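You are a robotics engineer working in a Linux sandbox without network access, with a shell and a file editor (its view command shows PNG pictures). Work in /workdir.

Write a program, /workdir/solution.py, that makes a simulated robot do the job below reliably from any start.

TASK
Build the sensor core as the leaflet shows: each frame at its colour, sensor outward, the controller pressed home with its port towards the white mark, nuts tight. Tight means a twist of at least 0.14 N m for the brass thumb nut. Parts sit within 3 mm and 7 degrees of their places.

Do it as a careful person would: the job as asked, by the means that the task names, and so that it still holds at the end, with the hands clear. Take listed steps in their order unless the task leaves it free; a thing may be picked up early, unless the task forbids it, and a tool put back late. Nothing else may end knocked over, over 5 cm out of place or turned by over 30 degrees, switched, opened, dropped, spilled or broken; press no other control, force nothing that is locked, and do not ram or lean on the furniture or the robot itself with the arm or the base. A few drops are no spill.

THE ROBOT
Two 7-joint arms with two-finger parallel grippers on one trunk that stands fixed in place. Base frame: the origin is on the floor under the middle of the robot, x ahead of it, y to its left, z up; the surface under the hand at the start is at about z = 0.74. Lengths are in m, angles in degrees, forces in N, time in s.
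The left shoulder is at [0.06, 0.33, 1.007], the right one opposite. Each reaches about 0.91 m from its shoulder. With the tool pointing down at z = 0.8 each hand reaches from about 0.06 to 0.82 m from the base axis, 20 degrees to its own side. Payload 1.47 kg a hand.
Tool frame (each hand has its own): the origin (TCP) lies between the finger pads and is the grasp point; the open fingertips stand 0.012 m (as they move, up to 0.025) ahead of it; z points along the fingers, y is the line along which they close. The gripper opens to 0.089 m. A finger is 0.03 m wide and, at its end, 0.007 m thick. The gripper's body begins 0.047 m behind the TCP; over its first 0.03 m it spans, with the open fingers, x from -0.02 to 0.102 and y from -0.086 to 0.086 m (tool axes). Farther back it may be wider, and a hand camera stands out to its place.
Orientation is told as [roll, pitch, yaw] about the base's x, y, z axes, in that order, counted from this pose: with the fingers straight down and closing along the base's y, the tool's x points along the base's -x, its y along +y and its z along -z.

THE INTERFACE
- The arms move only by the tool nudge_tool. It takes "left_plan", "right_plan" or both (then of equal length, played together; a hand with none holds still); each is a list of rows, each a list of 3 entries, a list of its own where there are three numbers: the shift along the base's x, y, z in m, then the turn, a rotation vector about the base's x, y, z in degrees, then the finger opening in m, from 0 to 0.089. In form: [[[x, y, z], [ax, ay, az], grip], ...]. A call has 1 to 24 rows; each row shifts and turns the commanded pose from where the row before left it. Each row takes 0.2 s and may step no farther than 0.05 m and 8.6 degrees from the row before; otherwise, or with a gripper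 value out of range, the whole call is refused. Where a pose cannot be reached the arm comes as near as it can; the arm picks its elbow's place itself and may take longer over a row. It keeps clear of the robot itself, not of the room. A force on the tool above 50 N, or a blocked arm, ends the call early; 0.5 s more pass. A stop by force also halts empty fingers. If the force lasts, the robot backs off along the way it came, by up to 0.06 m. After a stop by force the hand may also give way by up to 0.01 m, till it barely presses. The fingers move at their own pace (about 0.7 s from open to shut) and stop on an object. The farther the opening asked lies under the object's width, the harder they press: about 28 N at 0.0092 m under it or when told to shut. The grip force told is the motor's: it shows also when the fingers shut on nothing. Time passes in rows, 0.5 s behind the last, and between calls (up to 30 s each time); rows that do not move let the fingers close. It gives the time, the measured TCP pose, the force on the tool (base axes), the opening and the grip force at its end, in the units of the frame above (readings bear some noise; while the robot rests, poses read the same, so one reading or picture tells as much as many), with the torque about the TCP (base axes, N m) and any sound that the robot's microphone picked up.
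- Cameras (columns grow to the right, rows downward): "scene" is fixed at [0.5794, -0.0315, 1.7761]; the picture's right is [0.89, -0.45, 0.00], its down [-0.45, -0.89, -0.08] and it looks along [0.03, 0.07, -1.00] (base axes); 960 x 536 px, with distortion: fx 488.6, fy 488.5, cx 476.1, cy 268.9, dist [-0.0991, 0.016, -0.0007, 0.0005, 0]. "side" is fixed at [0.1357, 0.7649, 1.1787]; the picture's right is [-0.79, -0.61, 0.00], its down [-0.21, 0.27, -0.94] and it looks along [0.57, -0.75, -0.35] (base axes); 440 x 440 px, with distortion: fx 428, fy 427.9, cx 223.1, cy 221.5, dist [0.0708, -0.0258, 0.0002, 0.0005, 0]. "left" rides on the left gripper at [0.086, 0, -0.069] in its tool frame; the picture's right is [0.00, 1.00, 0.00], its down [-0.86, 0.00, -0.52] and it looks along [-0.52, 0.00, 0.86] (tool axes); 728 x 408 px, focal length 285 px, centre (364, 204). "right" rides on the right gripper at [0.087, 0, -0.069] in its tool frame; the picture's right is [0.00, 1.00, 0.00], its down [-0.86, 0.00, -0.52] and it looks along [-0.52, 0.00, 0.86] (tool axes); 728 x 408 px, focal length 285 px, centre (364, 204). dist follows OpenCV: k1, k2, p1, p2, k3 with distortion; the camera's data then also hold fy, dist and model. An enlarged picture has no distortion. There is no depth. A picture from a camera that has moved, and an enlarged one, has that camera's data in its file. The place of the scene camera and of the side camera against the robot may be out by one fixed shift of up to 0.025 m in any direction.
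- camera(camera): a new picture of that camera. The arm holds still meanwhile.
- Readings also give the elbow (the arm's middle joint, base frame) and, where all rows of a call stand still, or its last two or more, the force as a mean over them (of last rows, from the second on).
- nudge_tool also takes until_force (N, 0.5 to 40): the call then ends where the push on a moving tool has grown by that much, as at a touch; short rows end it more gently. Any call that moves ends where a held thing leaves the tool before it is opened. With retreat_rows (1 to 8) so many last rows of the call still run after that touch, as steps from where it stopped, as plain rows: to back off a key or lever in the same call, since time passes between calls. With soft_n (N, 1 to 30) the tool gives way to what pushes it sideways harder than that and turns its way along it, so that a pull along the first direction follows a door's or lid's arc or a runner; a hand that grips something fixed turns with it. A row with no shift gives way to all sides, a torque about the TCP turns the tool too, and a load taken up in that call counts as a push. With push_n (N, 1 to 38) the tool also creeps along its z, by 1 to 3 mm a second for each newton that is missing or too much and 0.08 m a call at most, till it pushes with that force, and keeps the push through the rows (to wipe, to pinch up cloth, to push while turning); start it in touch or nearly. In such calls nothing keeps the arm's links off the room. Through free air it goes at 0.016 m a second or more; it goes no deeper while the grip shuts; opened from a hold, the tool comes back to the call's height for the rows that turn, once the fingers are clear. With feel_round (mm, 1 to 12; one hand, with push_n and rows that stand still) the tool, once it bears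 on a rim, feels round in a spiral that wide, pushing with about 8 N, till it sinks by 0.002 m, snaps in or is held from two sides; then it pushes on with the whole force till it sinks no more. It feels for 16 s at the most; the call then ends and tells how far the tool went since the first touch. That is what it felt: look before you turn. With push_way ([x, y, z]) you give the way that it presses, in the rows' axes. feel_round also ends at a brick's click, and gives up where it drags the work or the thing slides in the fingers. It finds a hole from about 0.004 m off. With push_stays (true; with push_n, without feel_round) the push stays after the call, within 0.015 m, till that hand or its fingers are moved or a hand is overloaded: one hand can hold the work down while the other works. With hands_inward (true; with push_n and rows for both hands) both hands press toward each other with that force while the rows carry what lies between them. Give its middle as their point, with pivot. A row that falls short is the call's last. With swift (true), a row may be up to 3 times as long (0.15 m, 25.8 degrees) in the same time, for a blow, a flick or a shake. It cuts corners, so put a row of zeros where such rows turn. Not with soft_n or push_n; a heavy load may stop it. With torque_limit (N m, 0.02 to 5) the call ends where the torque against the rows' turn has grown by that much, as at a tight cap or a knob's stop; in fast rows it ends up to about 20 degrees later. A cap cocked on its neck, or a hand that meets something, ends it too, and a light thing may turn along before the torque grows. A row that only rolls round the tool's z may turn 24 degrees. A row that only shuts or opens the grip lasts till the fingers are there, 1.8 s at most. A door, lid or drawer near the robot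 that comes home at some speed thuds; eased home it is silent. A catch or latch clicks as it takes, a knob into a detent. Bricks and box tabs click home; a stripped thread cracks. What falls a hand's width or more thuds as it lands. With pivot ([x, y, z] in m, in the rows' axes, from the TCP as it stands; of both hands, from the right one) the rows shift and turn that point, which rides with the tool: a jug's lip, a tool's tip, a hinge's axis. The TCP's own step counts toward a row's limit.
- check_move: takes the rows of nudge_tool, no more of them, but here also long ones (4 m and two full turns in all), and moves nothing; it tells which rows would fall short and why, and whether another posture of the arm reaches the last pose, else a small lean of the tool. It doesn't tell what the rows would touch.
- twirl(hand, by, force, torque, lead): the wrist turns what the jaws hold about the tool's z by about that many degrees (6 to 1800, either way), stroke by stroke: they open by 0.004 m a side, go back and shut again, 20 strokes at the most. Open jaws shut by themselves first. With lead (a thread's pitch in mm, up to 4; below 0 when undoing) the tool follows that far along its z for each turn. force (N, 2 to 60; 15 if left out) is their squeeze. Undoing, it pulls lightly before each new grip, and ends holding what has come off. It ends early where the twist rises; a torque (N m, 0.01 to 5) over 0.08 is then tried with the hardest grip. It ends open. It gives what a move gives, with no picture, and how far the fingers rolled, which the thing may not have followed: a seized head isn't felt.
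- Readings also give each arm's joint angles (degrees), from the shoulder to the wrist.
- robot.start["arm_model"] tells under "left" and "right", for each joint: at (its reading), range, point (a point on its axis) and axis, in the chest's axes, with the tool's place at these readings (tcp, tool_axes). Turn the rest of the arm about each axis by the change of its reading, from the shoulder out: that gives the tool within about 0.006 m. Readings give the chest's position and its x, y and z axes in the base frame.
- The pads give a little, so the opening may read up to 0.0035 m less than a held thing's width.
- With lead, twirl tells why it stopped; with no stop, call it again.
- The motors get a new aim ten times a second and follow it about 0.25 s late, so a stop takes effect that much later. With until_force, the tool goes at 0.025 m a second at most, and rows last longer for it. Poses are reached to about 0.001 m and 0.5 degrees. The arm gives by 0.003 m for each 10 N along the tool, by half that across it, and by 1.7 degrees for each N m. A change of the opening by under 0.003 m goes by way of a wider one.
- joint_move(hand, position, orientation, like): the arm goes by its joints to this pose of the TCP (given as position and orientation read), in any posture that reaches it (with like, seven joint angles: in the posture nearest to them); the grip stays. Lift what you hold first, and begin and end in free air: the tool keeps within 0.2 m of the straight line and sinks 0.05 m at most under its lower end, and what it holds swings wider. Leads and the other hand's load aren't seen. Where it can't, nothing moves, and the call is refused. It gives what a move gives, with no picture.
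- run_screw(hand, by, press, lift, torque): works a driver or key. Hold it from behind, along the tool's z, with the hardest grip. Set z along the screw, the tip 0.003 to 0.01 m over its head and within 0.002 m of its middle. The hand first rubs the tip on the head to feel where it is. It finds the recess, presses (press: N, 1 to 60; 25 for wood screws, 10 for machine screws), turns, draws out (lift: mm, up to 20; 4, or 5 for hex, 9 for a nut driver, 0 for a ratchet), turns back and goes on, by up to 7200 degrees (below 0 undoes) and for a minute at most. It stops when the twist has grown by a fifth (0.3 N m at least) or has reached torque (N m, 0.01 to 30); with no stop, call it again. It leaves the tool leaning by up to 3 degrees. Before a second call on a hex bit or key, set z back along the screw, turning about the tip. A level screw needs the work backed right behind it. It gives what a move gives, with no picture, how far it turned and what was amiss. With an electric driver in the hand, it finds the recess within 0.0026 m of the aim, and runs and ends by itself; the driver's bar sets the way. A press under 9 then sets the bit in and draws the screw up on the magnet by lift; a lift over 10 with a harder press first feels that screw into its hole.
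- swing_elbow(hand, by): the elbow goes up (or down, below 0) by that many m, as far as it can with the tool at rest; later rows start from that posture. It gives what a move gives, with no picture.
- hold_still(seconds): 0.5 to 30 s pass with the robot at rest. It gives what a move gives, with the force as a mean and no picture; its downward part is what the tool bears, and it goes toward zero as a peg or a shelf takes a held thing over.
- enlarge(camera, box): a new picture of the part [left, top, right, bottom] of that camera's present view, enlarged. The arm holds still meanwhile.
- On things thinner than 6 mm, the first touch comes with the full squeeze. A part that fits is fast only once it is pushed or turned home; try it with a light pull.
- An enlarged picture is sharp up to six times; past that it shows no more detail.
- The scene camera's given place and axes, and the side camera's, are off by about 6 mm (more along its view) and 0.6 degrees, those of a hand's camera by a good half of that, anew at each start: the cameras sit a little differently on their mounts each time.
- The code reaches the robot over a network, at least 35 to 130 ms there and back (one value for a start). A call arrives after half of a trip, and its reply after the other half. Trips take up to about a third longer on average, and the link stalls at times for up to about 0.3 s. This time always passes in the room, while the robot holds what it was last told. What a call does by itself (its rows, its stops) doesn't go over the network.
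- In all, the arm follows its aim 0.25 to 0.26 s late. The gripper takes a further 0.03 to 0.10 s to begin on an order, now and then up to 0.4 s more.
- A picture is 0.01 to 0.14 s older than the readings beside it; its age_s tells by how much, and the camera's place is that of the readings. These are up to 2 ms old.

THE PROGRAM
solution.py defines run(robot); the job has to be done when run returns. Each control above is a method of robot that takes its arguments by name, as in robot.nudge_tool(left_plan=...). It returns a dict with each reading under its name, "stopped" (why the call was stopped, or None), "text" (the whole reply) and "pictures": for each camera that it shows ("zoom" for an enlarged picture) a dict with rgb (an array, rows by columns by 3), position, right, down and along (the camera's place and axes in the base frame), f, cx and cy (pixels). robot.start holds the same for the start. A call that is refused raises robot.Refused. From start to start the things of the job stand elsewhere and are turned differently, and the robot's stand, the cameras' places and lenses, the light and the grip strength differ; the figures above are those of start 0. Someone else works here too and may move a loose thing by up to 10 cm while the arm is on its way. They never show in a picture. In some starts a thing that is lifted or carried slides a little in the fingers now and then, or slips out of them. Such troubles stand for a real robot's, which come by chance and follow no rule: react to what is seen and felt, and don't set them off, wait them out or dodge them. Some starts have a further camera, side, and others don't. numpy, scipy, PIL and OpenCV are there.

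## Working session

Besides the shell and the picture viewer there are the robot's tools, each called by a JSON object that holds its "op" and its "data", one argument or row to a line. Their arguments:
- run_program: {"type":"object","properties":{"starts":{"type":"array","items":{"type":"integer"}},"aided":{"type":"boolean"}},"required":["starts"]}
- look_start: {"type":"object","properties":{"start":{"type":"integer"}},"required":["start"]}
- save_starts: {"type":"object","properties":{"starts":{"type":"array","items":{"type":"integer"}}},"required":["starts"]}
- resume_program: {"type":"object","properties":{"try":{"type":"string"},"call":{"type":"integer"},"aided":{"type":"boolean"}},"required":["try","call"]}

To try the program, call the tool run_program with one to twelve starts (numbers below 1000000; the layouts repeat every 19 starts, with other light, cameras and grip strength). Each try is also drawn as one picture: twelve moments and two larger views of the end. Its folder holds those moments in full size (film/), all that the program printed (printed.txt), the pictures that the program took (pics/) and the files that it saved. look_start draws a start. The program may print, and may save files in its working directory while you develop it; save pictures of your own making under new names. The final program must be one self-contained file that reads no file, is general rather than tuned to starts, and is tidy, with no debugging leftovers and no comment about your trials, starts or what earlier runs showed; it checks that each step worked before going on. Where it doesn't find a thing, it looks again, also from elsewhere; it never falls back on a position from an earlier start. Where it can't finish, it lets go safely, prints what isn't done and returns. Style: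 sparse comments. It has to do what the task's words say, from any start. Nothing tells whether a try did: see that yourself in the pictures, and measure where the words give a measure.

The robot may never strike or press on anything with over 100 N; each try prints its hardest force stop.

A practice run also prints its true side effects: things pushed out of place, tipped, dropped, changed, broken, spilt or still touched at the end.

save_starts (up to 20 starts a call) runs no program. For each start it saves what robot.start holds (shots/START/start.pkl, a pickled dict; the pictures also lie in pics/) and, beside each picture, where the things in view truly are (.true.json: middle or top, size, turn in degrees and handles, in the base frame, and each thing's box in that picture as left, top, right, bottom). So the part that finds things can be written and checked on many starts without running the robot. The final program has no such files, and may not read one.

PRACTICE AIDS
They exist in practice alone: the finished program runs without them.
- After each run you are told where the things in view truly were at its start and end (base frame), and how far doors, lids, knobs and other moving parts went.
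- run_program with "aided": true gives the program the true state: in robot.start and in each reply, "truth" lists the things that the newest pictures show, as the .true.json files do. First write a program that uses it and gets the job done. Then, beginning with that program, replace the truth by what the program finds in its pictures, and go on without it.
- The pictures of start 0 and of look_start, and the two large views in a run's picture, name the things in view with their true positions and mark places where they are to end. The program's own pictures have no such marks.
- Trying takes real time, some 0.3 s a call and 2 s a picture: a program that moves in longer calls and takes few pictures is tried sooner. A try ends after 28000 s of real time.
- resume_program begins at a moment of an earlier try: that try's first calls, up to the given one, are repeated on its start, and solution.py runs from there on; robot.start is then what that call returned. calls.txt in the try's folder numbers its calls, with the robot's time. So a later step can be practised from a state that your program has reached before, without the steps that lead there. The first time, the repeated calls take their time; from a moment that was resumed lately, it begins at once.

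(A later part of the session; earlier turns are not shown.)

```bash
cd /workdir && cat src/f_bench.py
```

```text
# ---------------------------------------------------------------- finding things

AREA = (0.58, 0.02), (0.33, 0.55)
WANTED = {BASE: 1, RACK: 1, STAND: 1, TOP: 1, DECK: 1, BATTERY: 1, MOTOR: 1, CONTROLLER: 1, NUT: 4}


def ball(middle, radius):
    return middle + np.vstack([np.eye(3), -np.eye(3)]) * radius


def around(points, margin):
    return np.vstack([points + shift for shift in ball(0, margin)])


class Bench:
    """What lies where, and how the arms get about among it."""

    def __init__(self, robot):
        readings = dict(robot.start)
        self.robot, self.arms = robot, [Arm(robot, readings, name) for name in ("left", "right")]
        self.things, self.phantoms, self.core, self.scene_shift = [], [], None, np.zeros(3)

    def other(self, arm):
        return self.arms[arm is self.arms[0]]

    def nearest(self, point):
        return min(self.arms, key=lambda arm: norm(arm.shoulder - point))

    def loose(self, kind):
        return [thing for thing in self.things if thing.kind is kind and not thing.seated]

    def near(self, point, reach, *but):
        return [thing.body for thing in self.things
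                if thing not in but and norm(thing.middle - point) < reach + thing.kind.shape.radius]

    def clearance(self, points, *but):
        """How near the points come to any thing, up to 30 mm."""
        least = 0.03
        for thing in self.things:
            close = points[np.linalg.norm(points - thing.middle, axis=1) < thing.kind.shape.radius + least]
            if thing not in but and len(close):
                least = min(least, thing.kind.shape.gap(apply(inv(thing.T), close)))
        return least

    def ceiling(self, *but):
        """The height at which one passes over everything."""
        return max([TABLE + ROD_TIP * MM, *(t.corners[:, 2].max() for t in self.things if t not in but)]) + 0.022

    def above_all(self, arm, T):
        """The pose raised till the hand and its load pass over everything."""
        points = apply(T, arm.hand[0].corners)
        if arm.load:
            points = np.vstack([points, apply(T @ arm.held, arm.load.kind.shape.corners)])
        return lifted(T, max(0, self.ceiling(arm.load) - points[:, 2].min()))

    def rise(self, arm):
        top = self.above_all(arm, arm.aim)
        if top[2, 3] - arm.aim[2, 3] > 0.003:
            arm.move(top, step=0.02 if arm.load else 0.035)

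    def cross(self, arm, goal, splits=3):
        """Goes by the joints, in halves where the hand would sag or the elbow would near the wall."""
        now, angles = arm.read("joint angles"), arm.posture(goal)
        if angles is None:
            return arm.move(goal)
        path = np.linspace(now, angles, 11)
        sags = [self.above_all(arm, T)[2, 3] - T[2, 3] for T in (arm.linkage.forward(a)[0] for a in path)]
        rooms = [arm.elbow_room(a) for a in path]
        if splits and (max(sags) > sags[0] + 0.007 or min(rooms) < min(rooms[0], rooms[-1], 0.003) - 0.001):
            line = [arm.aim, *arm.line(arm.aim, goal, 0.005)]
            half = self.above_all(arm, line[len(line) // 2])
            return self.cross(arm, half, splits - 1) or self.cross(arm, goal, splits - 1)
        return arm.swing(goal, angles)

    def travel(self, arm, goal):
        """Up, across and carefully down."""
        self.rise(arm)
        over = self.above_all(arm, goal)
        stopped = self.cross(arm, over)
        if not stopped and over[2, 3] - goal[2, 3] > 0.003:
            stopped = arm.move(goal, step=0.01, until_force=8)
        shift, turn = arm.miss(goal, np.zeros(3))
        if stopped or norm(shift) > 0.012 or norm(turn) > 3:
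            note("short", shift * 1e3, turn, arm.read("joint angles"), arm.wrist(goal), arm.stretch(goal), stopped)  #dbg
            arm.aim = arm.T
            if arm.load:
                self.check_hold(arm)
            raise Trouble(f"the {arm.name} hand did not get there")

    def check_hold(self, arm):
        if not arm.holds:
            arm.load.T, arm.load.measured = arm.T @ arm.held, False
            raise Trouble(f"the {arm.load.kind.name} slipped out of the fingers")
        arm.load.T = arm.T @ arm.held

    def park(self, arm):
        if norm(arm.T[:3, 3] - arm.home[:3, 3]) > 0.02:
            self.travel(arm, arm.home)

    def stances(self, arm, point, wrists, distance, slant, **style):
        """The poses, with these windings of the wrist, from which the arm can look at the point."""
        for more, wrist in product((0, 12, 24), wrists):
            T = stance(point, heading(arm.shoulder - point) + arm.side * wrist, distance, slant + more, **style)
            if arm.reaches(T) and arm.reaches(self.above_all(arm, T)):
                yield self.above_all(arm, T)

    def look(self, arm, point, wrists, distance, slant, zoom=None, **style):
        T = next(self.stances(arm, point, wrists, distance, slant, **style), None)
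        if T is None:
            T = next(self.stances(arm, point, range(35, 320, 15), distance + 0.08, slant + 6), None)
        if T is None:
            raise Trouble(f"the {arm.name} hand cannot look there")
        self.park(self.other(arm))
        self.travel(arm, T)
        return arm.view(zoom)

    def overview(self):
        for arm in self.arms:
            self.park(arm)
        picture = self.robot.start["pictures"]["scene"]
        whole = View(picture, shifted(camera_pose(picture), self.scene_shift))
        tiles = []
        for (x0, x1), (y0, y1) in product(((0.24, 0.62), (0.53, 0.91)), ((-0.56, -0.12), (-0.2, 0.24), (0.16, 0.6))):
            box = zoom_box(whole.project(np.c_[rect(x0, x1, y0, y1), [TABLE] * 4]), whole.size)
            tiles.append(self.robot.enlarge(camera="scene", box=box)["pictures"]["zoom"])
        keep("overview", tiles=tiles)  #dbg
        return stitched(tiles, whole.camera)

    def lookouts(self):
        """Views of the whole table: from above, and then from either hand."""
        yield self.overview(), *AREA
        for wrists, x, y in product(((50, 70), (300, 280)), (0.44, 0.68), (-0.12, -0.34, 0.12, 0.36)):
            point = np.array([x, y, TABLE])
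            yield self.look(self.nearest(point), point, wrists, 0.36, 22, ball(point, 0.17)), point[:2], 0.17

    def is_new(self, thing, *but):
        """Whether a sighting is neither a thing that is known already nor a part of one."""
        for other in self.things + self.phantoms:
            if other in but:
                continue
            if other.kind is thing.kind and norm(other.middle - thing.middle) < 0.016:
                return False
            shape = other.kind.shape
            inside = np.abs(apply(inv(other.T), thing.middle) - shape.middle) < shape.corners.max(0) - shape.middle
            if other in self.things and not other.measured and other.kind is not STAND and inside[:2].all():
                return False
        return True

    def notice(self, kind, view, centre, span, rests=None):
        missing = WANTED.get(kind, 4 if kind is POSTS else 1) - sum(thing.kind is kind for thing in self.things)
        for thing in search(kind, view, centre, span, rests, keep=2 * missing + 2) if missing else ():
            if missing and thing.score > 0.4 and self.is_new(thing):
                note("noticed", thing)  #dbg
                self.things.append(thing)
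                missing -= 1

    def review(self, view, point, *but):
        """Corrects the places of the things near a point that were only seen from afar."""
        for thing in self.things:
            if not thing.measured and thing not in but and norm(thing.middle - point) < 0.13 + thing.kind.shape.radius:
                better = refined(thing.kind, thing.T, [view], 0.015, (-2, 0, 2), self.near(thing.middle, 0.06, thing))
                if better.score > 0.5:
                    thing.T, thing.measured = better.T, True

    def locate(self, thing):
        """Measures a thing from two sides, also if it has moved a little; tells whether it is there."""
        kind, arm = thing.kind, self.nearest(thing.middle)
        slant = 44 if kind in FRAMES.values() and abs(thing.T[2, 2]) < 0.5 else 24
        wide = self.look(arm, thing.middle, (55, 40, 75), 0.3, slant, ball(thing.middle, kind.shape.radius + 0.11))
        self.review(wide, thing.middle, thing)
        hiders = self.near(thing.middle, 0.1, thing)
        turns = [a + b for a in (0, 180)[:1 + (kind.period == 360)] for b in (-4, 0, 4)]
        guesses = [refined(kind, thing.T, [wide], 0.02, turns, hiders)]
        if kind is NUT:
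            guesses += search(kind, wide, thing.middle, 0.02, kind.rests, 1, hiders)
        if max(guess.score for guess in guesses) < 0.55:
            guesses += search(kind, wide, thing.middle, 0.13, kind.rests, 3, self.near(thing.middle, 0.2, thing))
        guesses = sorted((g for g in guesses if g.score > 0.25 and self.is_new(g, thing)), key=lambda g: -g.score)
        snap("wide", [wide], guesses[:1], [thing])  #dbg
        if not guesses:
            return False
        middle = guesses[0].middle
        hiders = self.near(middle, 0.1, thing)
        close = self.look(arm, middle, (140, 120, 300, 312), 0.26, slant, around(guesses[0].corners, 0.015))
        best = max((refined(kind, guess.T, [wide, close], 0.006, turns[1::3], hiders, FREE)
                    for guess in guesses[:5] if norm(guess.middle - middle) < 0.02), key=lambda g: g.score)
        note("located", best, "from", guesses[:3], "was", thing)  #dbg
        snap("close", [wide, close], [best])  #dbg
        if best.score < 0.45:
            return False
        thing.T, thing.score, thing.measured = levelled(best), best.score, True
        return True

    def find(self, kind):
        """A loose thing of that kind, measured from close by; one that is on the core comes first."""
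        lookouts = self.lookouts()
        while True:
            for thing in sorted(self.loose(kind), key=lambda t: (norm((t.middle - self.core.middle)[:2]) > 0.075, -t.score)):
                if self.locate(thing):
                    return thing
                self.things.remove(thing)
                self.phantoms.append(thing)
            lookout = next(lookouts, None)
            if lookout is None:
                doubts, self.phantoms = self.phantoms, []
                raise (Trouble if doubts else Lost)(f"the {kind.name} is nowhere to be seen")
            self.notice(kind, *lookout, kind.rests)

    def move_core(self, T):
        back = inv(self.core.T)
        for thing in self.things:
            if thing.seated and thing is not self.core:
                thing.T = T @ back @ thing.T
        self.core.T = pose(rz(heading(T[:3, 0])), (*T[:2, 3], TABLE))

    def assembly(self):
        """The core as it stands, as one kind of thing; the frames have too much play to go by."""
        shape, back = Shape(), inv(self.core.T)
        shape.marks = BASE.shape.marks
        for thing in self.things:
            if thing.seated:
                edges = len(shape.rows)
                shape.include(thing.kind.shape, back @ thing.T)
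                if thing.kind not in (BASE, POSTS, TOP):
                    del shape.rows[edges:]
        return Kind("base", shape, 360, [np.eye(4)])

    def find_core(self, arm):
        """Looks for the core where it stood, and all over the table if it is gone."""
        kind, middle = self.assembly(), self.core.middle - EZ * 0.025
        wide = self.look(arm, middle, (55, 40), 0.36, 22, ball(middle, 0.2))
        guesses = [refined(kind, self.core.T, [wide], 0.035, (-3, 0, 3), step=0.002)]
        lookouts = chain([(wide, middle[:2], 0.14)], self.lookouts())
        while max(guess.score for guess in guesses) < 0.5:
            lookout = next(lookouts, None)
            if lookout is None:
                raise Lost("the base is nowhere to be seen")
            guesses += search(kind, *lookout)
        self.move_core(max(guesses, key=lambda guess: guess.score).T)
        self.core.measured = True
        note("core found", self.core, [g.score for g in guesses])  #dbg

    def calibrate(self, arm):
        """Finds how the hand's camera really sits, and where the base really is."""
        self.find_core(arm)
        middle, views = self.core.middle - EZ * 0.025, []
        for wrist, distance, slant, off_axis, aside in ((45, 0.27, 14, 24, 22), (95, 0.36, 38, 22, -18),
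                                                        (160, 0.27, 12, 12, 0), (230, 0.3, 20, 26, 20),
                                                        (280, 0.28, 30, 12, -22), (310, 0.38, 36, 24, 0)):
            wrists = [wrist + (a if wrist > 180 else -a) for a in (0, 20, 40, 60, 80)] + [50, 305]
            views.append(self.look(arm, middle, wrists, distance, slant, around(self.core.corners, 0.008),
                                   off_axis=off_axis, aside=aside))
        change, T = calibrate(BASE.shape, self.core.T, views)
        scores = [agreement(BASE.shape, T, [view]) for view in views]
        note("calibrated", arm.name, change, T, np.round(scores, 2))  #dbg
        snap("calib", views, [Thing(BASE, T)])  #dbg
        if min(scores) < 0.45:
            raise Trouble(f"the {arm.name} camera does not agree with itself")
        arm.mount = arm.mount @ change
        self.move_core(T)

    def survey(self):
        """Finds the base and all that is in plain sight."""
        for view, centre, span in self.lookouts():
            for kind in WANTED:
                self.notice(kind, view, centre, span)
            if all(self.loose(kind) for kind in (BASE, STAND, RACK)):
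                break
        else:
            raise Lost("the base, the posts or the frames are nowhere to be seen")
        (self.core,), (stand,), (rack,) = (self.loose(kind) for kind in (BASE, STAND, RACK))
        self.core.seated = self.core.measured = True
        self.things += [Thing(POSTS, stand.T @ at(24, y, 8), 0.6) for y in (72, 24, -24, -72)]
        slots = [rack.T @ at(0, y, 45.8) @ pose(rot(EX * 90)) for y in (-66, -22, 22, 66)]
        self.things += [Thing(kind, T, 0.6) for kind, T in zip(FRAMES.values(), slots)]
        snap("survey", [view], self.things)  #dbg

    def align_scene(self, seen):
        """Corrects what the fixed camera showed by the base's true place, and learns how far the table goes."""
        shift = (self.core.T - seen)[:3, 3] * (1, 1, 0)
        if norm(shift) < 0.035:
            self.scene_shift = shift
            for thing in self.things:
                if thing is not self.core:
                    thing.T = shifted(thing.T, shift)
        right = self.arms[1]
        right.wall = min(right.wall, *(thing.middle[1] - 0.15 for thing in self.things if thing.score >= 0.6))

    def sort_frames(self):
        """Tells which frame stands in which slot of the rack."""
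        frames = [thing for thing in self.things if thing.kind in FRAMES.values()]
        (rack,) = self.loose(RACK)
        middle = np.mean([frame.middle for frame in frames], 0)
        views = [self.look(self.nearest(middle), middle, wrists, 0.34, 36, ball(middle, 0.12))
                 for wrists in ((45, 60), (110, 90, 300))]
        found = refined(RACK, rack.T, views, 0.02, (-2, 0, 2), [frame.body for frame in frames])
        if found.score < 0.4:
            found = max([found, *search(RACK, views[0], middle[:2], 0.13)], key=lambda thing: thing.score)
        note("rack", found)  #dbg
        back = inv(rack.T)
        for thing in (rack, *frames):
            thing.T = found.T @ back @ thing.T
        tints = []
        for frame in frames:
            hiders = self.near(middle, 0.1, frame)
            poses = [frame.T, turned(frame.T, EZ * 180, frame.middle)]
            (_, T), = sweep(frame.kind.shape, poses, views, grid(0.006, 0.001), 0.001, hiders, 1)
            frame.T = fit(frame.kind.shape, T, views, FREE, hiders=hiders)[1]
            tints.append({kind: tint(kind.shape, frame.T, views, hiders) for kind in FRAMES.values()})
        order = max(permutations(FRAMES.values()), key=lambda kinds: sum(t[k] for t, k in zip(tints, kinds)))
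        for frame, kind in zip(frames, order):
            frame.kind, frame.measured = kind, True
        note("frames", frames, [np.round(list(t.values()), 2) for t in tints])  #dbg
        snap("frames", views, [*frames, rack])  #dbg
```

```bash
cd /workdir && cat src/g_hands.py
```

```text
# ---------------------------------------------------------------- handling things

SPARE, RELEASE = 14 * MM, 8 * MM
LEANS = (0, 7, -7, 14, -14, 21, -21, 28, -28, 36, -36, 45, -45, 60, -60)
STILL = np.zeros(3)


@dataclass(eq=False)
class Grasp:
    """`held` is the thing's pose in the tool frame."""
    arm: Arm
    pinch: Pinch
    held: np.ndarray
    cost: float


def lean_of(T):
    return between(T[:3, 2], -EZ)


def upturn(kind, T):
    """By how many degrees a thing is tipped from the way it should stand."""
    return between(T[2, :3], kind.rests[0][2, :3])


def hand_points(T, opening):
    points = apply(T, hand_shape(round(min(opening, OPEN) / MM)).skin)
    return points[points[:, 2] < TABLE + 0.16]


def strain(arm, T):
    return 40 * max(0, arm.stretch(T) - 0.4)


class Handler(Bench):
    """Picks things up and puts them down."""

    def __init__(self, robot):
        super().__init__(robot)
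        self.tried = []

    def grasps(self, thing):
        """The ways in which a hand can reach round the thing as it lies, the plainest first."""
        height = self.ceiling(thing) - thing.corners[:, 2].min()
        pinches = [pinch for pinch in thing.kind.pinches if abs(thing.T[2, :3] @ pinch.across) < 0.15]
        ways = [(abs(lean) + 40 * (1 - share) + 2 * abs(aside) + pinch.cost, pinch, flip, lean, share, aside)
                for pinch, flip, lean, share, aside in product(pinches, (1, -1), LEANS, (1, 0.55, 0), (0, 5, -5, 10, -10))]
        for cost, pinch, flip, lean, share, aside in sorted(ways, key=lambda way: way[0]):
            y = flip * thing.T[:3, :3] @ pinch.across
            z = rot(y * lean) @ unit(y * y[2] - EZ)
            x = np.cross(y, z)
            tips = apply(thing.T, np.array(pinch.centre) * MM) + (z * pinch.depth * share + x * aside) * MM
            T = pose(np.c_[x, y, z], tips - z * fingertip(pinch.width * MM))
            if apply(T, hand_shape(round(pinch.width)).corners)[:, 2].min() > TABLE + 0.0015:
                yield from (Grasp(arm, pinch, inv(T) @ thing.T, cost) for arm in self.arms if arm.works(T, height))

    def room(self, thing, grasp):
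        """The open hand's distance from the other things, or -1 if it would be on the thing itself."""
        points = hand_points(thing.T @ inv(grasp.held), grasp.pinch.width * MM + SPARE)
        if thing.kind.shape.gap(apply(inv(thing.T), points)) < 0.001:
            return -1
        return self.clearance(points, thing)

    def target(self, arm, thing, pinch, held, step):
        """The best of the part's like seats for a hand that holds it so, with its cost; or None."""
        home, shape = self.core.T @ step.seat, thing.kind.shape
        lean = lean_of(home @ inv(held))
        if lean > step.lean + 1 or thing.kind is NUT and norm(apply(held, shape.middle)[:2]) > 0.003:
            return None
        height = max(step.entry * MM + 0.016, self.ceiling(thing) - apply(home, shape.corners)[:, 2].min())
        poses = [(seat, self.core.T @ seat @ inv(held)) for seat in step.seats()]
        options = [(2 * lean + abs(arm.wrist(T) - 170) / 30 + strain(arm, T), seat, T)
                   for seat, T in poses if arm.works(T, height)]
        for cost, seat, T in sorted(options, key=lambda option: option[0]):
            if self.clearance(hand_points(T, pinch.width * MM + RELEASE), thing) > 0.001:
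                return cost, seat
        return None

    def laying(self, kind, pinch, held):
        """The best way to lay down a thing held so: the cost, and the tool's pose over the origin."""
        options, hand = [], hand_shape(round(pinch.width))
        upright = np.degrees(np.arctan2(*(held[:3, :3] @ kind.rests[0][2, :3])[[0, 2]] * (1, -1)))
        for lean in (*range(-30, 66, 5), np.clip(upright, -30, 65)):
            T = pose(rot(-EY * lean) @ DOWN)
            part = T @ held
            low = apply(part, kind.shape.corners)[:, 2].min()
            fall = max(0, low + 0.0015 - apply(T, hand.corners)[:, 2].min())
            off, rest = min(((between(part[2, :3], rest[2, :3]), rest) for rest in kind.stable), key=lambda o: o[0])
            if fall < 0.004 and off < kind.tipping(rest):
                cost = abs(lean) / 2 + 2 * off + 8000 * fall + 3 * upturn(kind, rest)
                options.append((cost, shifted(T, (*-apply(part, kind.shape.middle)[:2], TABLE + fall - low))))
        return min(options, key=lambda option: option[0], default=None)

    def choose(self, thing, step):
        """A grasp that takes the thing to its seat, or else to where it can be gripped anew."""
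        best = (np.inf, None)
        for detour in (0, 100):
            for grasp in self.grasps(thing):
                if grasp.cost + detour >= best[0]:
                    break
                onward = (self.laying(thing.kind, grasp.pinch, grasp.held) if detour
                          else self.target(grasp.arm, thing, grasp.pinch, grasp.held, step))
                if onward is None:
                    continue
                cost = grasp.cost + detour + onward[0] + strain(grasp.arm, thing.T @ inv(grasp.held))
                cost += 25 * sum(np.abs(grasp.held - held).max() < 0.1 for held in self.tried)
                if cost < best[0] and (room := self.room(thing, grasp)) > 0.0015:
                    best = min(best, (cost + 4000 * max(0, 0.008 - room), grasp), key=lambda option: option[0])
        if best[1] is None:
            raise Trouble(f"the {thing.kind.name} cannot be gripped where it lies")
        note("grasp", best[1].arm.name, round(best[0]), best[1].cost, best[1].pinch, thing.T @ inv(best[1].held))  #dbg
        return best[1]

    def pick(self, thing, grasp):
        arm, pinch = grasp.arm, grasp.pinch
        self.park(self.other(arm))
        self.rise(arm)
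        arm.fingers(pinch.width * MM + SPARE)
        self.travel(arm, self.above_all(arm, thing.T @ inv(grasp.held)))
        view = arm.view(around(thing.corners, 0.008))
        score, T = fit(thing.kind.shape, thing.T, [view], (1, 1, 0.01, 0.01, 0.01, 0.5),
                       hiders=self.near(thing.middle, 0.1, thing))
        note("before pick", score, (T - thing.T)[:3, 3] * 1e3)  #dbg
        snap("pick", [view], [Thing(thing.kind, T)])  #dbg
        if score < 0.3:
            raise Trouble(f"the {thing.kind.name} is no longer where it was")
        thing.T = T
        self.tried.append(grasp.held)
        goal, tips = thing.T @ inv(grasp.held), EZ * fingertip(pinch.width * MM)
        over = min(0.03, thing.corners[:, 2].max() + 0.006 - apply(goal, arm.hand[0].corners)[:, 2].min())
        stopped = arm.move(lifted(goal, over), step=0.01, until_force=8)
        if not stopped:
            arm.settle(lifted(goal, over), tips, 0.001)
            stopped = arm.steer(*arm.miss(lifted(goal, 0.001), tips), tips, int(over / 0.003) + 1, until_force=6)
        if stopped and arm.miss(goal, tips)[0][2] < -0.002:
            raise Trouble(f"the fingers met something beside the {thing.kind.name}")
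        arm.settle(goal, tips)
        note("at grasp", *arm.miss(goal, tips), arm.force)  #dbg
        arm.fingers(0)
        note("gripped", arm.gap * 1e3, arm.force)  #dbg
        if not -0.0045 < arm.gap - pinch.width * MM < 0.003 or arm.gap < 0.0006:
            raise Trouble(f"the fingers did not close on the {thing.kind.name}")
        held = inv(arm.T) @ thing.T
        across, centre = held[:3, :3] @ pinch.across, apply(held, np.array(pinch.centre) * MM)
        held = turned(held, np.degrees(np.cross(across, EY * np.sign(across[1]))), centre)
        arm.load, arm.pinch, arm.held = thing, pinch, shifted(held, -EY * centre[1])

    def lift(self, arm, height=0.025):
        stopped = arm.move(lifted(arm.aim, height), step=0.005, until_force=25)
        note("lifted", arm.gap * 1e3, arm.force)  #dbg
        self.check_hold(arm)
        if stopped:
            raise Trouble(f"the {arm.load.kind.name} does not come free")

    def release(self, arm):
        arm.load.T = arm.T @ arm.held
        arm.load = None
        self.withdraw(arm, arm.pinch.width * MM + RELEASE)

    def withdraw(self, arm, opening):
        arm.fingers(opening)
        arm.move(lifted(arm.aim, 0.03), step=0.008)
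        self.rise(arm)

    def lower(self, arm, goal):
        """Brings a held thing from just over the table down on to it and lets go."""
        self.check_hold(arm)
        arm.settle(lifted(goal, 0.015), within=0.0015)
        if not arm.steer(-EZ * 0.018, STILL, STILL, 12, until_force=4):
            arm.steer(-EZ * 0.004, STILL, STILL, 3, until_force=4)
        note("laid", *arm.miss(goal, np.zeros(3)), arm.force)  #dbg
        self.release(arm)

    def set_down(self, arm):
        """Lays the held thing on a free spot that both hands reach."""
        thing = arm.load
        laying = self.laying(thing.kind, arm.pinch, arm.held)
        if laying is None:
            raise Trouble(f"the {thing.kind.name} cannot be laid down")
        options = []
        for x, y in product(np.arange(0.36, 0.68, 0.02), np.arange(-0.36, 0.37, 0.02)):
            spot = np.array([x, y, TABLE + 0.005])
            room = self.clearance(spot + grid(thing.kind.shape.radius + 0.02, 0.008), thing)
            if room > 0.004:
                far = max(norm(other.shoulder - spot) for other in self.arms)
                options.append((0.5 * norm(spot - thing.middle) + 3 * max(0, far - 0.66) - 6 * room, x, y))
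        for _, x, y in sorted(options)[:80]:
            azimuth = heading((x, y, 0) - arm.shoulder)
            for wrist in (90, 60, 120, 270, 240, 300, 180, 35):
                T = pose(rz(azimuth + arm.side * wrist), (x, y, 0)) @ laying[1]
                if arm.works(T, 0.14) and self.clearance(hand_points(T, arm.gap + SPARE), thing) > 0.012:
                    self.travel(arm, lifted(T, 0.015))
                    return self.lower(arm, T)
        raise Trouble(f"there is no room to lay the {thing.kind.name} down")

    def core_site(self):
        """Where the base should stand for the hands to build on it; None if it does well where it is."""
        core = self.core
        supplies = [[t.middle for t in self.things if t.kind in kinds] for kinds in ([POSTS], FRAMES.values())]

        def fault(T):
            rods = apply(T, np.c_[RODS, [0] * 4] * MM)
            able = [a for a in self.arms if np.linalg.norm((rods - a.shoulder)[:, :2], axis=1).max() < 0.675]
            served = [any(all(norm((p - a.shoulder)[:2]) < 0.69 for p in group) for a in able) for group in supplies]
            return 0.12 * (2 - len(able)) + served.count(False)

        best, options = (fault(core.T), None), []
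        for x, y, turn in product(np.arange(0.38, 0.62, 0.01), np.arange(-0.2, 0.21, 0.01), (0, 20, -20, 40, -40)):
            T = pose(rz(turn) @ core.T[:3, :3], (x, y, TABLE))
            options.append((fault(T) + 0.3 * norm(T[:3, 3] - core.T[:3, 3]) + abs(turn) / 4000 + 0.02, T))
        for cost, T in sorted(options, key=lambda option: option[0]):
            if cost >= best[0]:
                break
            room = self.clearance(apply(T, FOOT), core)
            if room > 0.008 and cost + 3 * (0.03 - room) < best[0]:
                best = cost + 3 * (0.03 - room), T
        note("core to", best)  #dbg
        return best[1]

    def place_core(self, arm):
        """Brings the base to where the hands can build on it, close over the table if the way is free."""
        core = self.core
        if not core.measured:
            self.find_core(arm)
        site = self.core_site()
        if site is None:
            return
        grasps = (grasp for hand in (arm, self.other(arm)) for grasp in self.grasps(core) if grasp.arm is hand
                  and hand.works(site @ inv(grasp.held), 0.13) and self.room(core, grasp) > 0.002)
        grasp = next(grasps, None)
        if grasp is None:
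            raise Trouble("the base cannot be gripped where it stands")
        arm, core.measured = grasp.arm, False
        self.pick(core, grasp)
        self.lift(arm, 0.015)
        goal = site @ inv(arm.held)
        way = [np.vstack([hand_points(T, arm.gap), apply(lifted(T, -0.015) @ arm.held, FOOT)])
               for T in arm.line(arm.aim, lifted(goal, 0.015), 0.01)]
        if min(self.clearance(points, core) for points in way) < 0.004 or arm.move(lifted(goal, 0.015), step=0.015):
            self.check_hold(arm)
            self.travel(arm, lifted(goal, 0.015))
        self.lower(arm, goal)
```

```bash
cd /workdir && cat src/h_build.py dbg.py fake.py
```

```text
# ---------------------------------------------------------------- building

TIGHT = 0.22


class Builder(Handler):
    def watch(self, arm, thing, zoom):
        """A view of the core from the side, by the hand that is not at work."""
        eye, point, options = self.other(arm), thing.middle, []
        for azimuth, slant in product(range(50, 171, 15), (50, 62)):
            T = stance(point, eye.side * azimuth, 0.38, slant, 27)
            if eye.reaches(T) and (self.above_all(eye, T) == T).all():
                flat = abs(towards(eye.side * azimuth) @ arm.T[:3, 1])
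                options.append((abs(azimuth - 100) / 90 + abs(slant - 62) / 100 + abs(flat - 0.75), T))
        if not options:
            return []
        T = min(options, key=lambda option: option[0])[1]
        if norm(eye.T[:3, 3] - T[:3, 3]) > 0.06:
            if eye.grip < OPEN:
                eye.fingers(OPEN)
            try:
                self.travel(eye, T)
            except Trouble:
                return []
        view = eye.view(zoom)
        view.hiders.append(arm.hand)
        return [view]

    def views(self, arm, thing):
        zoom = np.vstack([around(thing.corners, 0.01), self.core.corners])
        return [arm.view(zoom), *self.watch(arm, thing, zoom)]

    def measure_core(self, views):
        kind = self.assembly()
        hiders = self.near(self.core.middle, 0.15, *(thing for thing in self.things if thing.seated))
        score, T = fit(kind.shape, self.core.T, views, LEVEL, hiders=hiders, reaches=(2.5, 1.6, 1.0, 0.6, 0.4))
        if score < 0.45:
            T = refined(kind, self.core.T, views, 0.012, range(-8, 9, 2), hiders).T
            score = agreement(kind.shape, T, views, hiders)
        note("core", round(score, 2), T, (T - self.core.T)[:3, 3] * 1e3)  #dbg
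        self.core.measured = score > 0.35
        if not self.core.measured:
            snap("core", views, [Thing(kind, T)])  #dbg
            raise Trouble("the base is no longer where it was")
        self.move_core(T)

    def inspect(self, arm):
        """Measures the held thing and the core from both hands."""
        thing, shape = arm.load, arm.load.kind.shape
        self.check_hold(arm)
        views = self.views(arm, thing)
        self.check_hold(arm)
        self.measure_core(views)
        hiders, axes = self.near(thing.middle, 0.15, thing), arm.T[:3, :3]
        pivot = apply(thing.T, np.array(arm.pinch.centre) * MM)
        fine = min(4, np.degrees(0.002 / shape.radius))
        score, T = 0, thing.T
        for turns, span in ((6, 0.012), (18, 0.02)):
            poses = [turned(thing.T, axes[:, 1] * fine * k, pivot) for k in range(-turns, turns + 1)]
            found = sweep(shape, poses, views, grid(span, 0.001, axes[:, 0], axes[:, 2]), 0.001, hiders, 2)
            score, T = max((fit(shape, P, views, (3, 0.4, 3, 1, 4, 1), axes, pivot, hiders)
                            for P in (T, *(P for _, P in found))), key=lambda f: f[0])
            if score > 0.45:
                break
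        note("in hand", round(score, 2), apply(inv(arm.T), apply(T, np.array(arm.pinch.centre) * MM)) * 1e3 - apply(inv(arm.T), pivot) * 1e3, rotvec(T[:3, :3] @ thing.T[:3, :3].T) @ axes)  #dbg
        snap("held", views, [Thing(thing.kind, T), self.core])  #dbg
        if score < 0.35:
            raise Trouble(f"the {thing.kind.name} cannot be made out in the fingers")
        if thing.kind in FRAMES.values():
            T = max(T, T @ pose(rot(EY * 180)), key=lambda P: tint(shape, P, views, hiders) + 0.1 * (P is T))
        if thing.kind is NUT and between(T[:3, 2], -axes[:, 2]) < 6:
            T = turned(T, np.degrees(np.cross(axes[:, 2], T[:3, 2])), apply(T, shape.middle))
        thing.T, arm.held = T, inv(arm.T) @ T
        for other in self.things:
            if thing.kind is CONTROLLER and other.kind is DECK:
                other.T = judged(DECK, other.T, views, [thing.body, self.core.body]).T

    def home(self, step, seat=None):
        """Where a part belongs; the controller goes by the deck, which has some play."""
        core = self.core.T
        if step.kind is CONTROLLER:
            core = next(thing.T for thing in self.things if thing.kind is DECK) @ inv(STEPS[2].seat)
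        return core @ (step.seat if seat is None else seat)

    def sits(self, thing, step, high=1.6):
        """Whether the thing is in its place, or at most so many millimetres over it."""
        home = self.home(step)
        shift, turn = thing.middle - apply(home, thing.kind.shape.middle), (inv(home) @ thing.T)[:3, :3]
        note("  off", shift * 1e3, between(turn[:, 2], EZ), wrap(heading(turn[:, 0]), thing.kind.period))  #dbg
        return (norm(shift[:2]) < 0.002 and -0.0025 < shift[2] < high * MM
                and between(turn[:, 2], EZ) < 6 and abs(wrap(heading(turn[:, 0]), thing.kind.period)) < 6)

    def bring(self, arm, step):
        """Carries the held part over its seat and returns the seat; None if it cannot go there as it is held."""
        for _ in range(3):
            target, held = self.target(arm, arm.load, arm.pinch, arm.held, step), arm.held
            if target is None:
                return None
            self.travel(arm, lifted(self.core.T @ target[1] @ inv(held), step.entry * MM + 0.016))
            self.inspect(arm)
            corners = arm.load.kind.shape.corners
            if np.abs(apply(held, corners) - apply(arm.held, corners)).max() < 0.003:
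                return target[1]
        raise Trouble(f"the {arm.load.kind.name} keeps shifting in the fingers")

    def feel_in(self, arm, goal, foot, entry, deep):
        """Lowers a part from just above its fit till it is `deep` into it, sliding about where it bears on the rim."""
        tare, misses = arm.force, 0
        for _ in range(45):
            shift, turn = arm.miss(goal, foot)
            push = arm.force - tare
            note("  feel", round((entry + shift[2]) * 1e3, 1), shift[:2] * -1e3, turn, push)  #dbg
            if entry + shift[2] > deep:
                return
            misses += push[2] > 2.5
            aside = 0.35 * MM * np.sqrt(max(0, misses - 3)) * towards(137.5 * misses)
            sink = -1.2 * MM if push[2] < 2.5 else 0 if push[2] < 6 else MM
            arm.steer((0.8 * (shift + aside) + 0.1 * MM * push) * (1, 1, 0) + EZ * sink, turn, foot)
            self.check_hold(arm)
        raise Trouble(f"the {arm.load.kind.name} does not go in")

    def slide_home(self, arm, goal, foot, tare):
        """Follows the fit down, giving way sideways, till the part bears on its seat."""
        stride = 0.009
        for _ in range(25):
            shift, turn = arm.miss(goal, foot)
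            push = arm.force - tare
            note("  slide", round(shift[2] * 1e3, 1), shift[:2] * -1e3, turn, push)  #dbg
            if push[2] > (5 if shift[2] > -0.002 else 12) or shift[2] > 0.01:
                return
            down = np.clip(-shift[2] - 0.002, 0.0015, stride)
            stopped = arm.steer((0.5 * shift + 0.12 * MM * push) * (1, 1, 0) - EZ * down, turn, foot,
                                int(down / 0.004) + 1, until_force=8)
            stride = 0.004 if stopped else min(2 * stride, 0.024)
            self.check_hold(arm)

    def plug(self, arm, goal, foot, entry):
        """Sets the pins squarely on their sockets and presses them in."""
        tare = arm.force
        for _ in range(40):
            shift, turn = arm.miss(goal, foot)
            push = arm.force - tare
            note("  peck", round((entry + shift[2]) * 1e3, 1), shift[:2] * -1e3, turn, push)  #dbg
            square = norm(shift[:2]) < 0.5 * MM
            if square and (push[2] > 2.5 or entry + shift[2] > 0.002):
                break
            arm.steer(0.7 * shift * (1, 1, 0) + EZ * (1.5 * MM if push[2] > 2 else -MM), turn, foot)
        for _ in range(25):
            shift, turn = arm.miss(goal, foot)
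            push = arm.force - tare
            note("  plug", round((entry + shift[2]) * 1e3, 1), shift[:2] * -1e3, turn, push, arm.read("torque"))  #dbg
            if push[2] > 15 or shift[2] > 0.001:
                break
            arm.steer(0.1 * MM * push * (1, 1, 0) - EZ * 0.002, turn, foot)

    def press(self, arm, home):
        """Presses the controller home with shut fingers."""
        tips = EZ * fingertip(0)
        goals = [tool(apply(home, np.array([-3, 0, 12.7]) * MM) + tips, heading(home[:3, 0]) + a) for a in (0, 180)]
        goal = min(goals, key=lambda T: abs(arm.wrist(T) - arm.wrist(arm.T)) + 500 * (not arm.reaches(T)))
        arm.fingers(0)
        self.travel(arm, lifted(goal, 0.012))
        arm.settle(lifted(goal, 0.007), tips, 0.001)
        tare = arm.force
        for _ in range(14):
            shift, turn = arm.miss(goal, tips)
            push = arm.force - tare
            note("  press", shift * -1e3, push)  #dbg
            if push[2] > 24:
                break
            arm.steer(0.1 * MM * push * (1, 1, 0) - EZ * 0.003, turn, tips, 2)
        arm.steer(EZ * 0.03, STILL, tips, 4)
        self.rise(arm)
        arm.fingers(0.05)

    def start_nut(self, arm, goal, foot, entry, tare):
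        """Lowers the nut over the rod's tip till it bears on the thread."""
        for _ in range(12):
            shift, turn = arm.miss(goal, foot)
            push = arm.force - tare
            note("  nut", round((entry + shift[2]) * 1e3, 1), shift[:2] * -1e3, turn, push)  #dbg
            if entry + shift[2] > 0.007:
                break
            if push[2] > 4:
                return
            arm.steer((0.5 * shift + 0.1 * MM * push) * (1, 1, 0) - EZ * 0.001, turn, foot)
            self.check_hold(arm)
        raise Trouble("the nut missed its rod")

    def tighten(self, arm, step):
        """Turns the nut in the fingers down its rod till it is tight."""
        nut, arm.load = arm.load, None
        for by in (900, 900, 720, 540):
            reply = arm.call("twirl", hand=arm.name, by=by, lead=1, torque=TIGHT)
            note("twirl", arm.T, arm.wrist(arm.T), reply.get("fingers rolled"), reply["stopped"])  #dbg
            if reply["stopped"]:
                break
        nut.T, arm.aim = self.home(step), arm.T
        self.withdraw(arm, 0.034)
        if "torque asked for" not in (reply["stopped"] or ""):
            raise Trouble("the nut is not tight")

    def insert(self, arm, step, seat):
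        thing, entry = arm.load, step.entry * MM
        goal = self.home(step, seat) @ inv(arm.held)
        foot = apply(arm.held, (0, -0.03, 0) if thing.kind in FRAMES.values() else STILL)
        arm.steer(*arm.miss(lifted(goal, entry + 0.003), foot), foot, 4, until_force=6)
        arm.settle(lifted(goal, entry + 0.002), foot)
        self.check_hold(arm)
        tare = arm.force
        if thing.kind is CONTROLLER:
            self.plug(arm, goal, foot, entry)
        elif thing.kind is NUT:
            self.feel_in(arm, goal, foot, entry, 0.002)
            self.start_nut(arm, goal, foot, entry, tare)
            return self.tighten(arm, step)
        else:
            self.feel_in(arm, goal, foot, entry, 0.003)
            self.slide_home(arm, goal, foot, tare)
        self.release(arm)

    def confirm(self, arm, thing, step, high=1.6):
        """Makes sure that the thing is in its place, looking from other sides before it says no."""
        shape = thing.kind.shape
        for wrists in (None, ((60, 45), (170, 140, 300))):
            views = self.views(arm, thing) if wrists is None else [
                self.look(arm, thing.middle, side, 0.26, 35, around(self.core.corners, 0.015)) for side in wrists]
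            self.measure_core(views)
            hiders = self.near(thing.middle, 0.15, thing)
            home = min((self.home(step, seat) for seat in step.seats()), key=lambda T: norm((T - thing.T)[:3, :3]))
            (_, raised), = sweep(shape, [home], views, np.outer(np.arange(30) * MM, EZ), MM, hiders, 1)
            score, T = max((fit(shape, P, views, (1.5, 1.5, 2, 2, 2, 2), hiders=hiders) for P in (home, raised, thing.T)),
                           key=lambda f: f[0])
            note("confirm", round(score, 2), T)  #dbg
            snap("confirm", views, [Thing(thing.kind, T), self.core])  #dbg
            if score > 0.3:
                thing.T = T
                if self.sits(thing, step, high):
                    return
        raise Trouble(f"the {thing.kind.name} is not in its place")

    def attempt(self, step):
        """One go at a part, from wherever it now is; tells whether it is in."""
        kind, arm = step.kind, next((arm for arm in self.arms if arm.load), None)
        if not self.core.measured:
            self.find_core(self.other(arm) if arm else self.nearest(self.core.middle))
        thing = arm.load if arm else self.find(kind)
        begun = not arm and self.sits(thing, step, step.entry if kind in (NUT, CONTROLLER) else 1.6)
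        if not arm and (kind is NUT or not begun):
            grasp = self.choose(thing, step)
            arm = grasp.arm
            self.pick(thing, grasp)
            if begun:
                self.tighten(arm, step)
            else:
                self.lift(arm)
        arm = arm or self.nearest(thing.middle)
        if arm.load:
            seat = self.bring(arm, step)
            if seat is None:
                self.set_down(arm)
                return False
            self.insert(arm, step, seat)
        if kind is CONTROLLER:
            self.confirm(arm, thing, step, step.entry + 1)
            self.press(arm, self.home(step))
        self.confirm(arm, thing, step)
        thing.seated = True
        return True

    def recover(self, lay_down):
        """Gets the hands clear after a move that did not work."""
        for arm in self.arms:
            arm.aim = arm.T
            if arm.load and arm.holds:
                try:
                    self.lift(arm)
                    self.rise(arm)
                    if lay_down(arm.load):
                        self.set_down(arm)
                    continue
                except Trouble as trouble:
                    print(f"Also, {trouble}.")
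                    if arm.load and arm.holds and arm.load.corners[:, 2].min() > self.ceiling(arm.load) - 0.01:
                        continue
            arm.load = None
            if arm.T[2, 3] < self.above_all(arm, arm.T)[2, 3] - 0.003:
                self.withdraw(arm, max(arm.grip, arm.gap + RELEASE))

    def persist(self, action, *arguments, tries=4):
        """Repeats an action till it goes through; a part is gripped anew after every second failure."""
        self.tried = []
        for count in range(tries):
            try:
                if action(*arguments) is not False:
                    return
            except Trouble as trouble:
                print(f"Trying again: {trouble}.")
                note("TROUBLE", trouble)  #dbg
                self.recover(lambda thing: thing is self.core or count % 2 and thing.kind not in FRAMES.values())
        raise Lost("trying again did not help")

    def prepare(self):
        self.persist(self.survey)
        seen, arm = self.core.T, self.nearest(self.core.middle)
        self.persist(self.calibrate, arm)
        self.align_scene(seen)
        self.persist(self.sort_frames)
        self.persist(self.place_core, arm)
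        self.persist(self.calibrate, self.other(arm))

    def finish(self):
        self.recover(lambda thing: True)
        for arm in self.arms:
            if not arm.load:
                self.park(arm)


def run(robot):
    builder, left = Builder(robot), list(STEPS)
    begin(builder)  #dbg
    try:
        builder.prepare()
        left = only(builder, left)  #dbg
        while left:
            note("==== step", left[0].kind.name)  #dbg
            builder.persist(builder.attempt, left[0], tries=9)
            left.pop(0)
    except (Lost, robot.Refused) as why:
        print(f"Stopped: {why}.")
    try:
        builder.finish()
    except (Trouble, robot.Refused) as why:
        print(f"The hands are not parked: {why}.")
    print("Not done: " + ", ".join(step.kind.name for step in left) if left else "The sensor core is built.")

# ---- debugging
import pickle, time, os
_D = {"b": None, "n": 0, "t0": time.time()}
def _f(w):
    if isinstance(w, Thing): return f"<{w.kind.name} {_f(w.T)} s{w.score:.2f}>"
    if isinstance(w, np.ndarray) and w.shape == (4, 4):
        t = np.degrees(np.arccos(np.clip(w[2, 2], -1, 1)))
        return f"({w[0,3]*1e3:.1f},{w[1,3]*1e3:.1f},{w[2,3]*1e3:.1f}|{heading(w[:3,0]):.1f}" + (f" t{t:.1f})" if t > .05 else ")")
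    if isinstance(w, np.ndarray): return "[" + " ".join(f"{v:.1f}" if abs(v) > 1 else f"{v:.2f}" for v in w.ravel()) + "]"
    if isinstance(w, (list, tuple)): return "[" + " ".join(map(_f, w)) + "]"
    if isinstance(w, Pinch): return f"w{w.width}"
    if isinstance(w, float): return f"{w:.3g}"
    return str(w)
def note(*words):
    b = _D["b"]
    with open("log.txt", "a") as f:
        f.write((f"{b.arms[0].readings['time']:.0f} #{_D['calls']} " if b else "") + " ".join(map(_f, words)) + "\n")
def keep(tag, **data):
    _D["n"] += 1
    pickle.dump(data, open(f"k{_D['n']:03d}_{tag}.pkl", "wb"))
def snap(tag, views, things, others=()):
    _D["n"] += 1
    ims = []
    for v in views:
        im = (255 * (v.rgb[..., ::-1] / 255.) ** .75).astype(np.uint8)
        for group, col in ((others, (0, 255, 255)), (things, (255, 0, 255))):
            for t in group:
                hid = [o.body for o in _D["b"].things if o.kind is not t.kind or norm(o.middle - t.middle) > .025]
                for p in v.outline(*t.body, hid, 250)[1]: cv2.circle(im, tuple(((p - .5) * 16).astype(int)), 12, col, -1, cv2.LINE_AA, 4)
        ims.append(im)
    cv2.imwrite(f"k{_D['n']:03d}_{tag}.jpg", np.hstack(ims) if len(ims) < 3 else np.vstack([np.hstack(ims[:3]), np.hstack(ims[3:])]), [1, 88])
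    data = dict(views=[dict(jpg=cv2.imencode(".jpg", v.rgb, [1, 96, 7, 0x111111])[1], f=v.f, cx=v.centre[0], cy=v.centre[1], camera=v.camera,
                            hiders=[(s.solids, T) for s, T in v.hiders]) for v in views],
                things=[(t.kind.name, t.T) for t in things], world=[(t.kind.name, t.T, t.seated, t.measured) for t in _D["b"].things])
    pickle.dump(data, open(f"k{_D['n']:03d}_{tag}.pkl", "wb"))
    note(f"  snap k{_D['n']:03d}_{tag}")
class _Count:
    def __init__(s, r): s._r = r
    def __getattr__(s, k):
        a = getattr(s._r, k)
        if k in ("start", "Refused"): return a
        def g(**kw):
            _D["calls"] += 1
            r = a(**kw)
            for line in r.get("text", "").split("\n"):
                if any(w in line for w in ("sound", "heard", "click", "thud", "microphone", "crack", "slid", "left the")): note("SOUND", line, [k for k in r if not k.startswith(("left", "right"))])
            if "right_elbow" in r:
                with open("poses.txt", "a") as f:
                    f.write(repr((_D["calls"], k, {n: r[n] for n in r if n.startswith(("left_", "right_")) or n in ("time", "stopped")}, kw)) + "\n")
            return r
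        return g
def begin(b):
    _D["b"], _D["calls"] = b, 0
    b.robot = _Count(b.robot)
    for a in b.arms: a.robot = b.robot
def only(b, steps): return steps
import sys,dev
from dev import *
from dev import _f
G=dev.__dict__
LOG=[]
G['note']=lambda *w: LOG.append(' '.join(map(_f,w)))
G['keep']=lambda *a,**k: None
K={k.name:k for k in [BASE,BATTERY,MOTOR,DECK,CONTROLLER,POSTS,TOP,NUT,STAND,RACK,*FRAMES.values()]}
class Fake:
    class Refused(Exception): pass
    def __init__(s,n):
        s.start=pickle.load(open(f'shots/{n}/start.pkl','rb'));s.t=0;s.calls=0;s.minroom=1;s.j7=0;s.sag=0;s.swings=0;s.near=9
    def put(s,a,T,q):
        r=a.readings;r[a.name+'_position']=T[:3,3];r[a.name+'_orientation']=Rotation.from_matrix(T[:3,:3]@DOWN).as_euler('xyz',degrees=True);r[a.name+'_joint angles']=q
        r[a.name+'_ft_force']=[0,0,0]
    def check(s,a,q):
        if a.side<0 and s.swings>6: s.minroom=min(s.minroom,a.elbow_room(q))
        s.j7=max(s.j7,abs(q[6]))
    def joint_move(s,hand,position,orientation,like):
        a=s.b.arms[hand=='right'];q0=a.read('joint angles');q=np.array(like);s.calls+=1;s.swings+=1
        T=pose(Rotation.from_euler('xyz',orientation,degrees=True).as_matrix()@DOWN,position)
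        s.t+=.8+max(np.abs(q-q0).max()/50,norm(T[:3,3]-a.T[:3,3])/.25)
        o=s.b.other(a)
        for x in np.linspace(q0,q,12):
            s.check(a,x);P=a.linkage.forward(x)[0];s.sag=max(s.sag,s.b.above_all(a,P)[2,3]-P[2,3])
            s.near=min(s.near,np.linalg.norm(footprint(P)[:,None]-footprint(o.T),axis=-1).min())
        s.put(a,T,q);return dict(stopped=None)
    def nudge_tool(s,left_plan=None,right_plan=None,until_force=None):
        a=s.b.arms[left_plan is None];T=a.aim;q=a.read('joint angles');s.calls+=1;s.t+=.6
        for sh,tu,g in left_plan or right_plan:
            T=pose(rot(tu)@T[:3,:3],T[:3,3]+sh);s.t+=max(.2,norm(sh)/.025 if until_force else 0)
            for _ in range(3):
                P,pts,ax=a.linkage.forward(q);e=np.r_[T[:3,3]-P[:3,3],np.radians(rotvec(T[:3,:3]@P[:3,:3].T))]
                J=np.c_[np.cross(ax,P[:3,3]-pts),ax].T;q=q+np.degrees(J.T@np.linalg.solve(J@J.T+1e-5*np.eye(6),e))
            s.check(a,q)
        a.readings[a.name+'_finger_gap']=g if g>0 else s.width
        s.put(a,T,q);return dict(stopped=None)
    def twirl(s,**k): s.t+=160;return dict(stopped='torque asked for')
Arm.view=lambda s,p=None:(setattr(s.robot,'t',s.robot.t+.7),View(s.lens,np.eye(4)))[1]
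G['fit']=lambda shape,T,*a,**k:(.9,T)
G['refined']=lambda kind,T,*a,**k:Thing(kind,T,.8)
G['search']=lambda *a,**k:[]
G['sweep']=lambda shape,poses,*a,**k:[(1,poses[len(poses)//2])]
G['tint']=lambda *a,**k:.8
G['agreement']=lambda *a,**k:.8
G['calibrate']=lambda shape,T,v:(np.eye(4),T)
G['judged']=lambda kind,T,*a,**k:Thing(kind,T,.8)
class B(Builder):
    def survey(s):
        for a in s.arms: s.park(a)
        s.things=[Thing(K[n],T,.8,True) for n,T in s.world];s.core=s.loose(BASE)[0];s.core.seated=True
    def sort_frames(s):
        m=np.mean([t.middle for t in s.things if t.kind in FRAMES.values()],0)
        for w in ((45,60),(110,90,300)): s.look(s.nearest(m),m,w,.34,36)
    def pick(s,thing,grasp):
        s.robot.width=grasp.pinch.width*MM;super().pick(thing,grasp)
        T=grasp.arm.T;s.picks.append(f"{thing.kind.name[:3]}:{grasp.arm.name[0]}"+(f"{grasp.cost:.0f}" if grasp.cost else ''))
    def lower(s,arm,goal):
        t=arm.load;super().lower(arm,goal);s.picks[-1]+='*'
        rest=min(t.kind.stable,key=lambda r:between(t.T[2,:3],r[2,:3]));up=t.T[:3,:3]@rest[2,:3]
        t.T=turned(t.T,unit(np.cross(up,EZ))*between(up,EZ),t.middle);t.T=lifted(t.T,TABLE-t.corners[:,2].min())
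    def insert(s,arm,step,seat):
        arm.move(s.home(step,seat)@inv(arm.held),step=.005);s.robot.t+=12
        if step.kind is NUT: return s.tighten(arm,step)
        s.release(arm)
    def press(s,arm,home): s.robot.t+=20
def simulate(n,world=None,steps=None):
    r=Fake(n);b=B(r);r.b=b;b.world=world or W[n];b.picks=[];LOG.clear();t0=time.time()
    try:
        b.prepare()
        for st in steps or STEPS:
            if st.kind is NUT and not b.loose(NUT): break
            b.persist(b.attempt,st,tries=5)
        b.finish()
    except Lost as e: print('LOST',e,st.kind.name if 'st' in dir() else '')
    print(n,f"t={r.t:.0f} calls={r.calls} swings={r.swings} room={r.minroom*1e3:.0f} j7={r.j7:.0f} sag={r.sag*1e3:.0f} near={r.near:.2f} cpu={time.time()-t0:.0f}",' '.join(b.picks),flush=True)
    return b
W=pickle.load(open('worlds.pkl','rb'))
for n in (1,6,8,9,14,15): W[n]=W[n][:-1]
if __name__=='__main__':
    for n in map(int,sys.argv[1:]): simulate(n)
```

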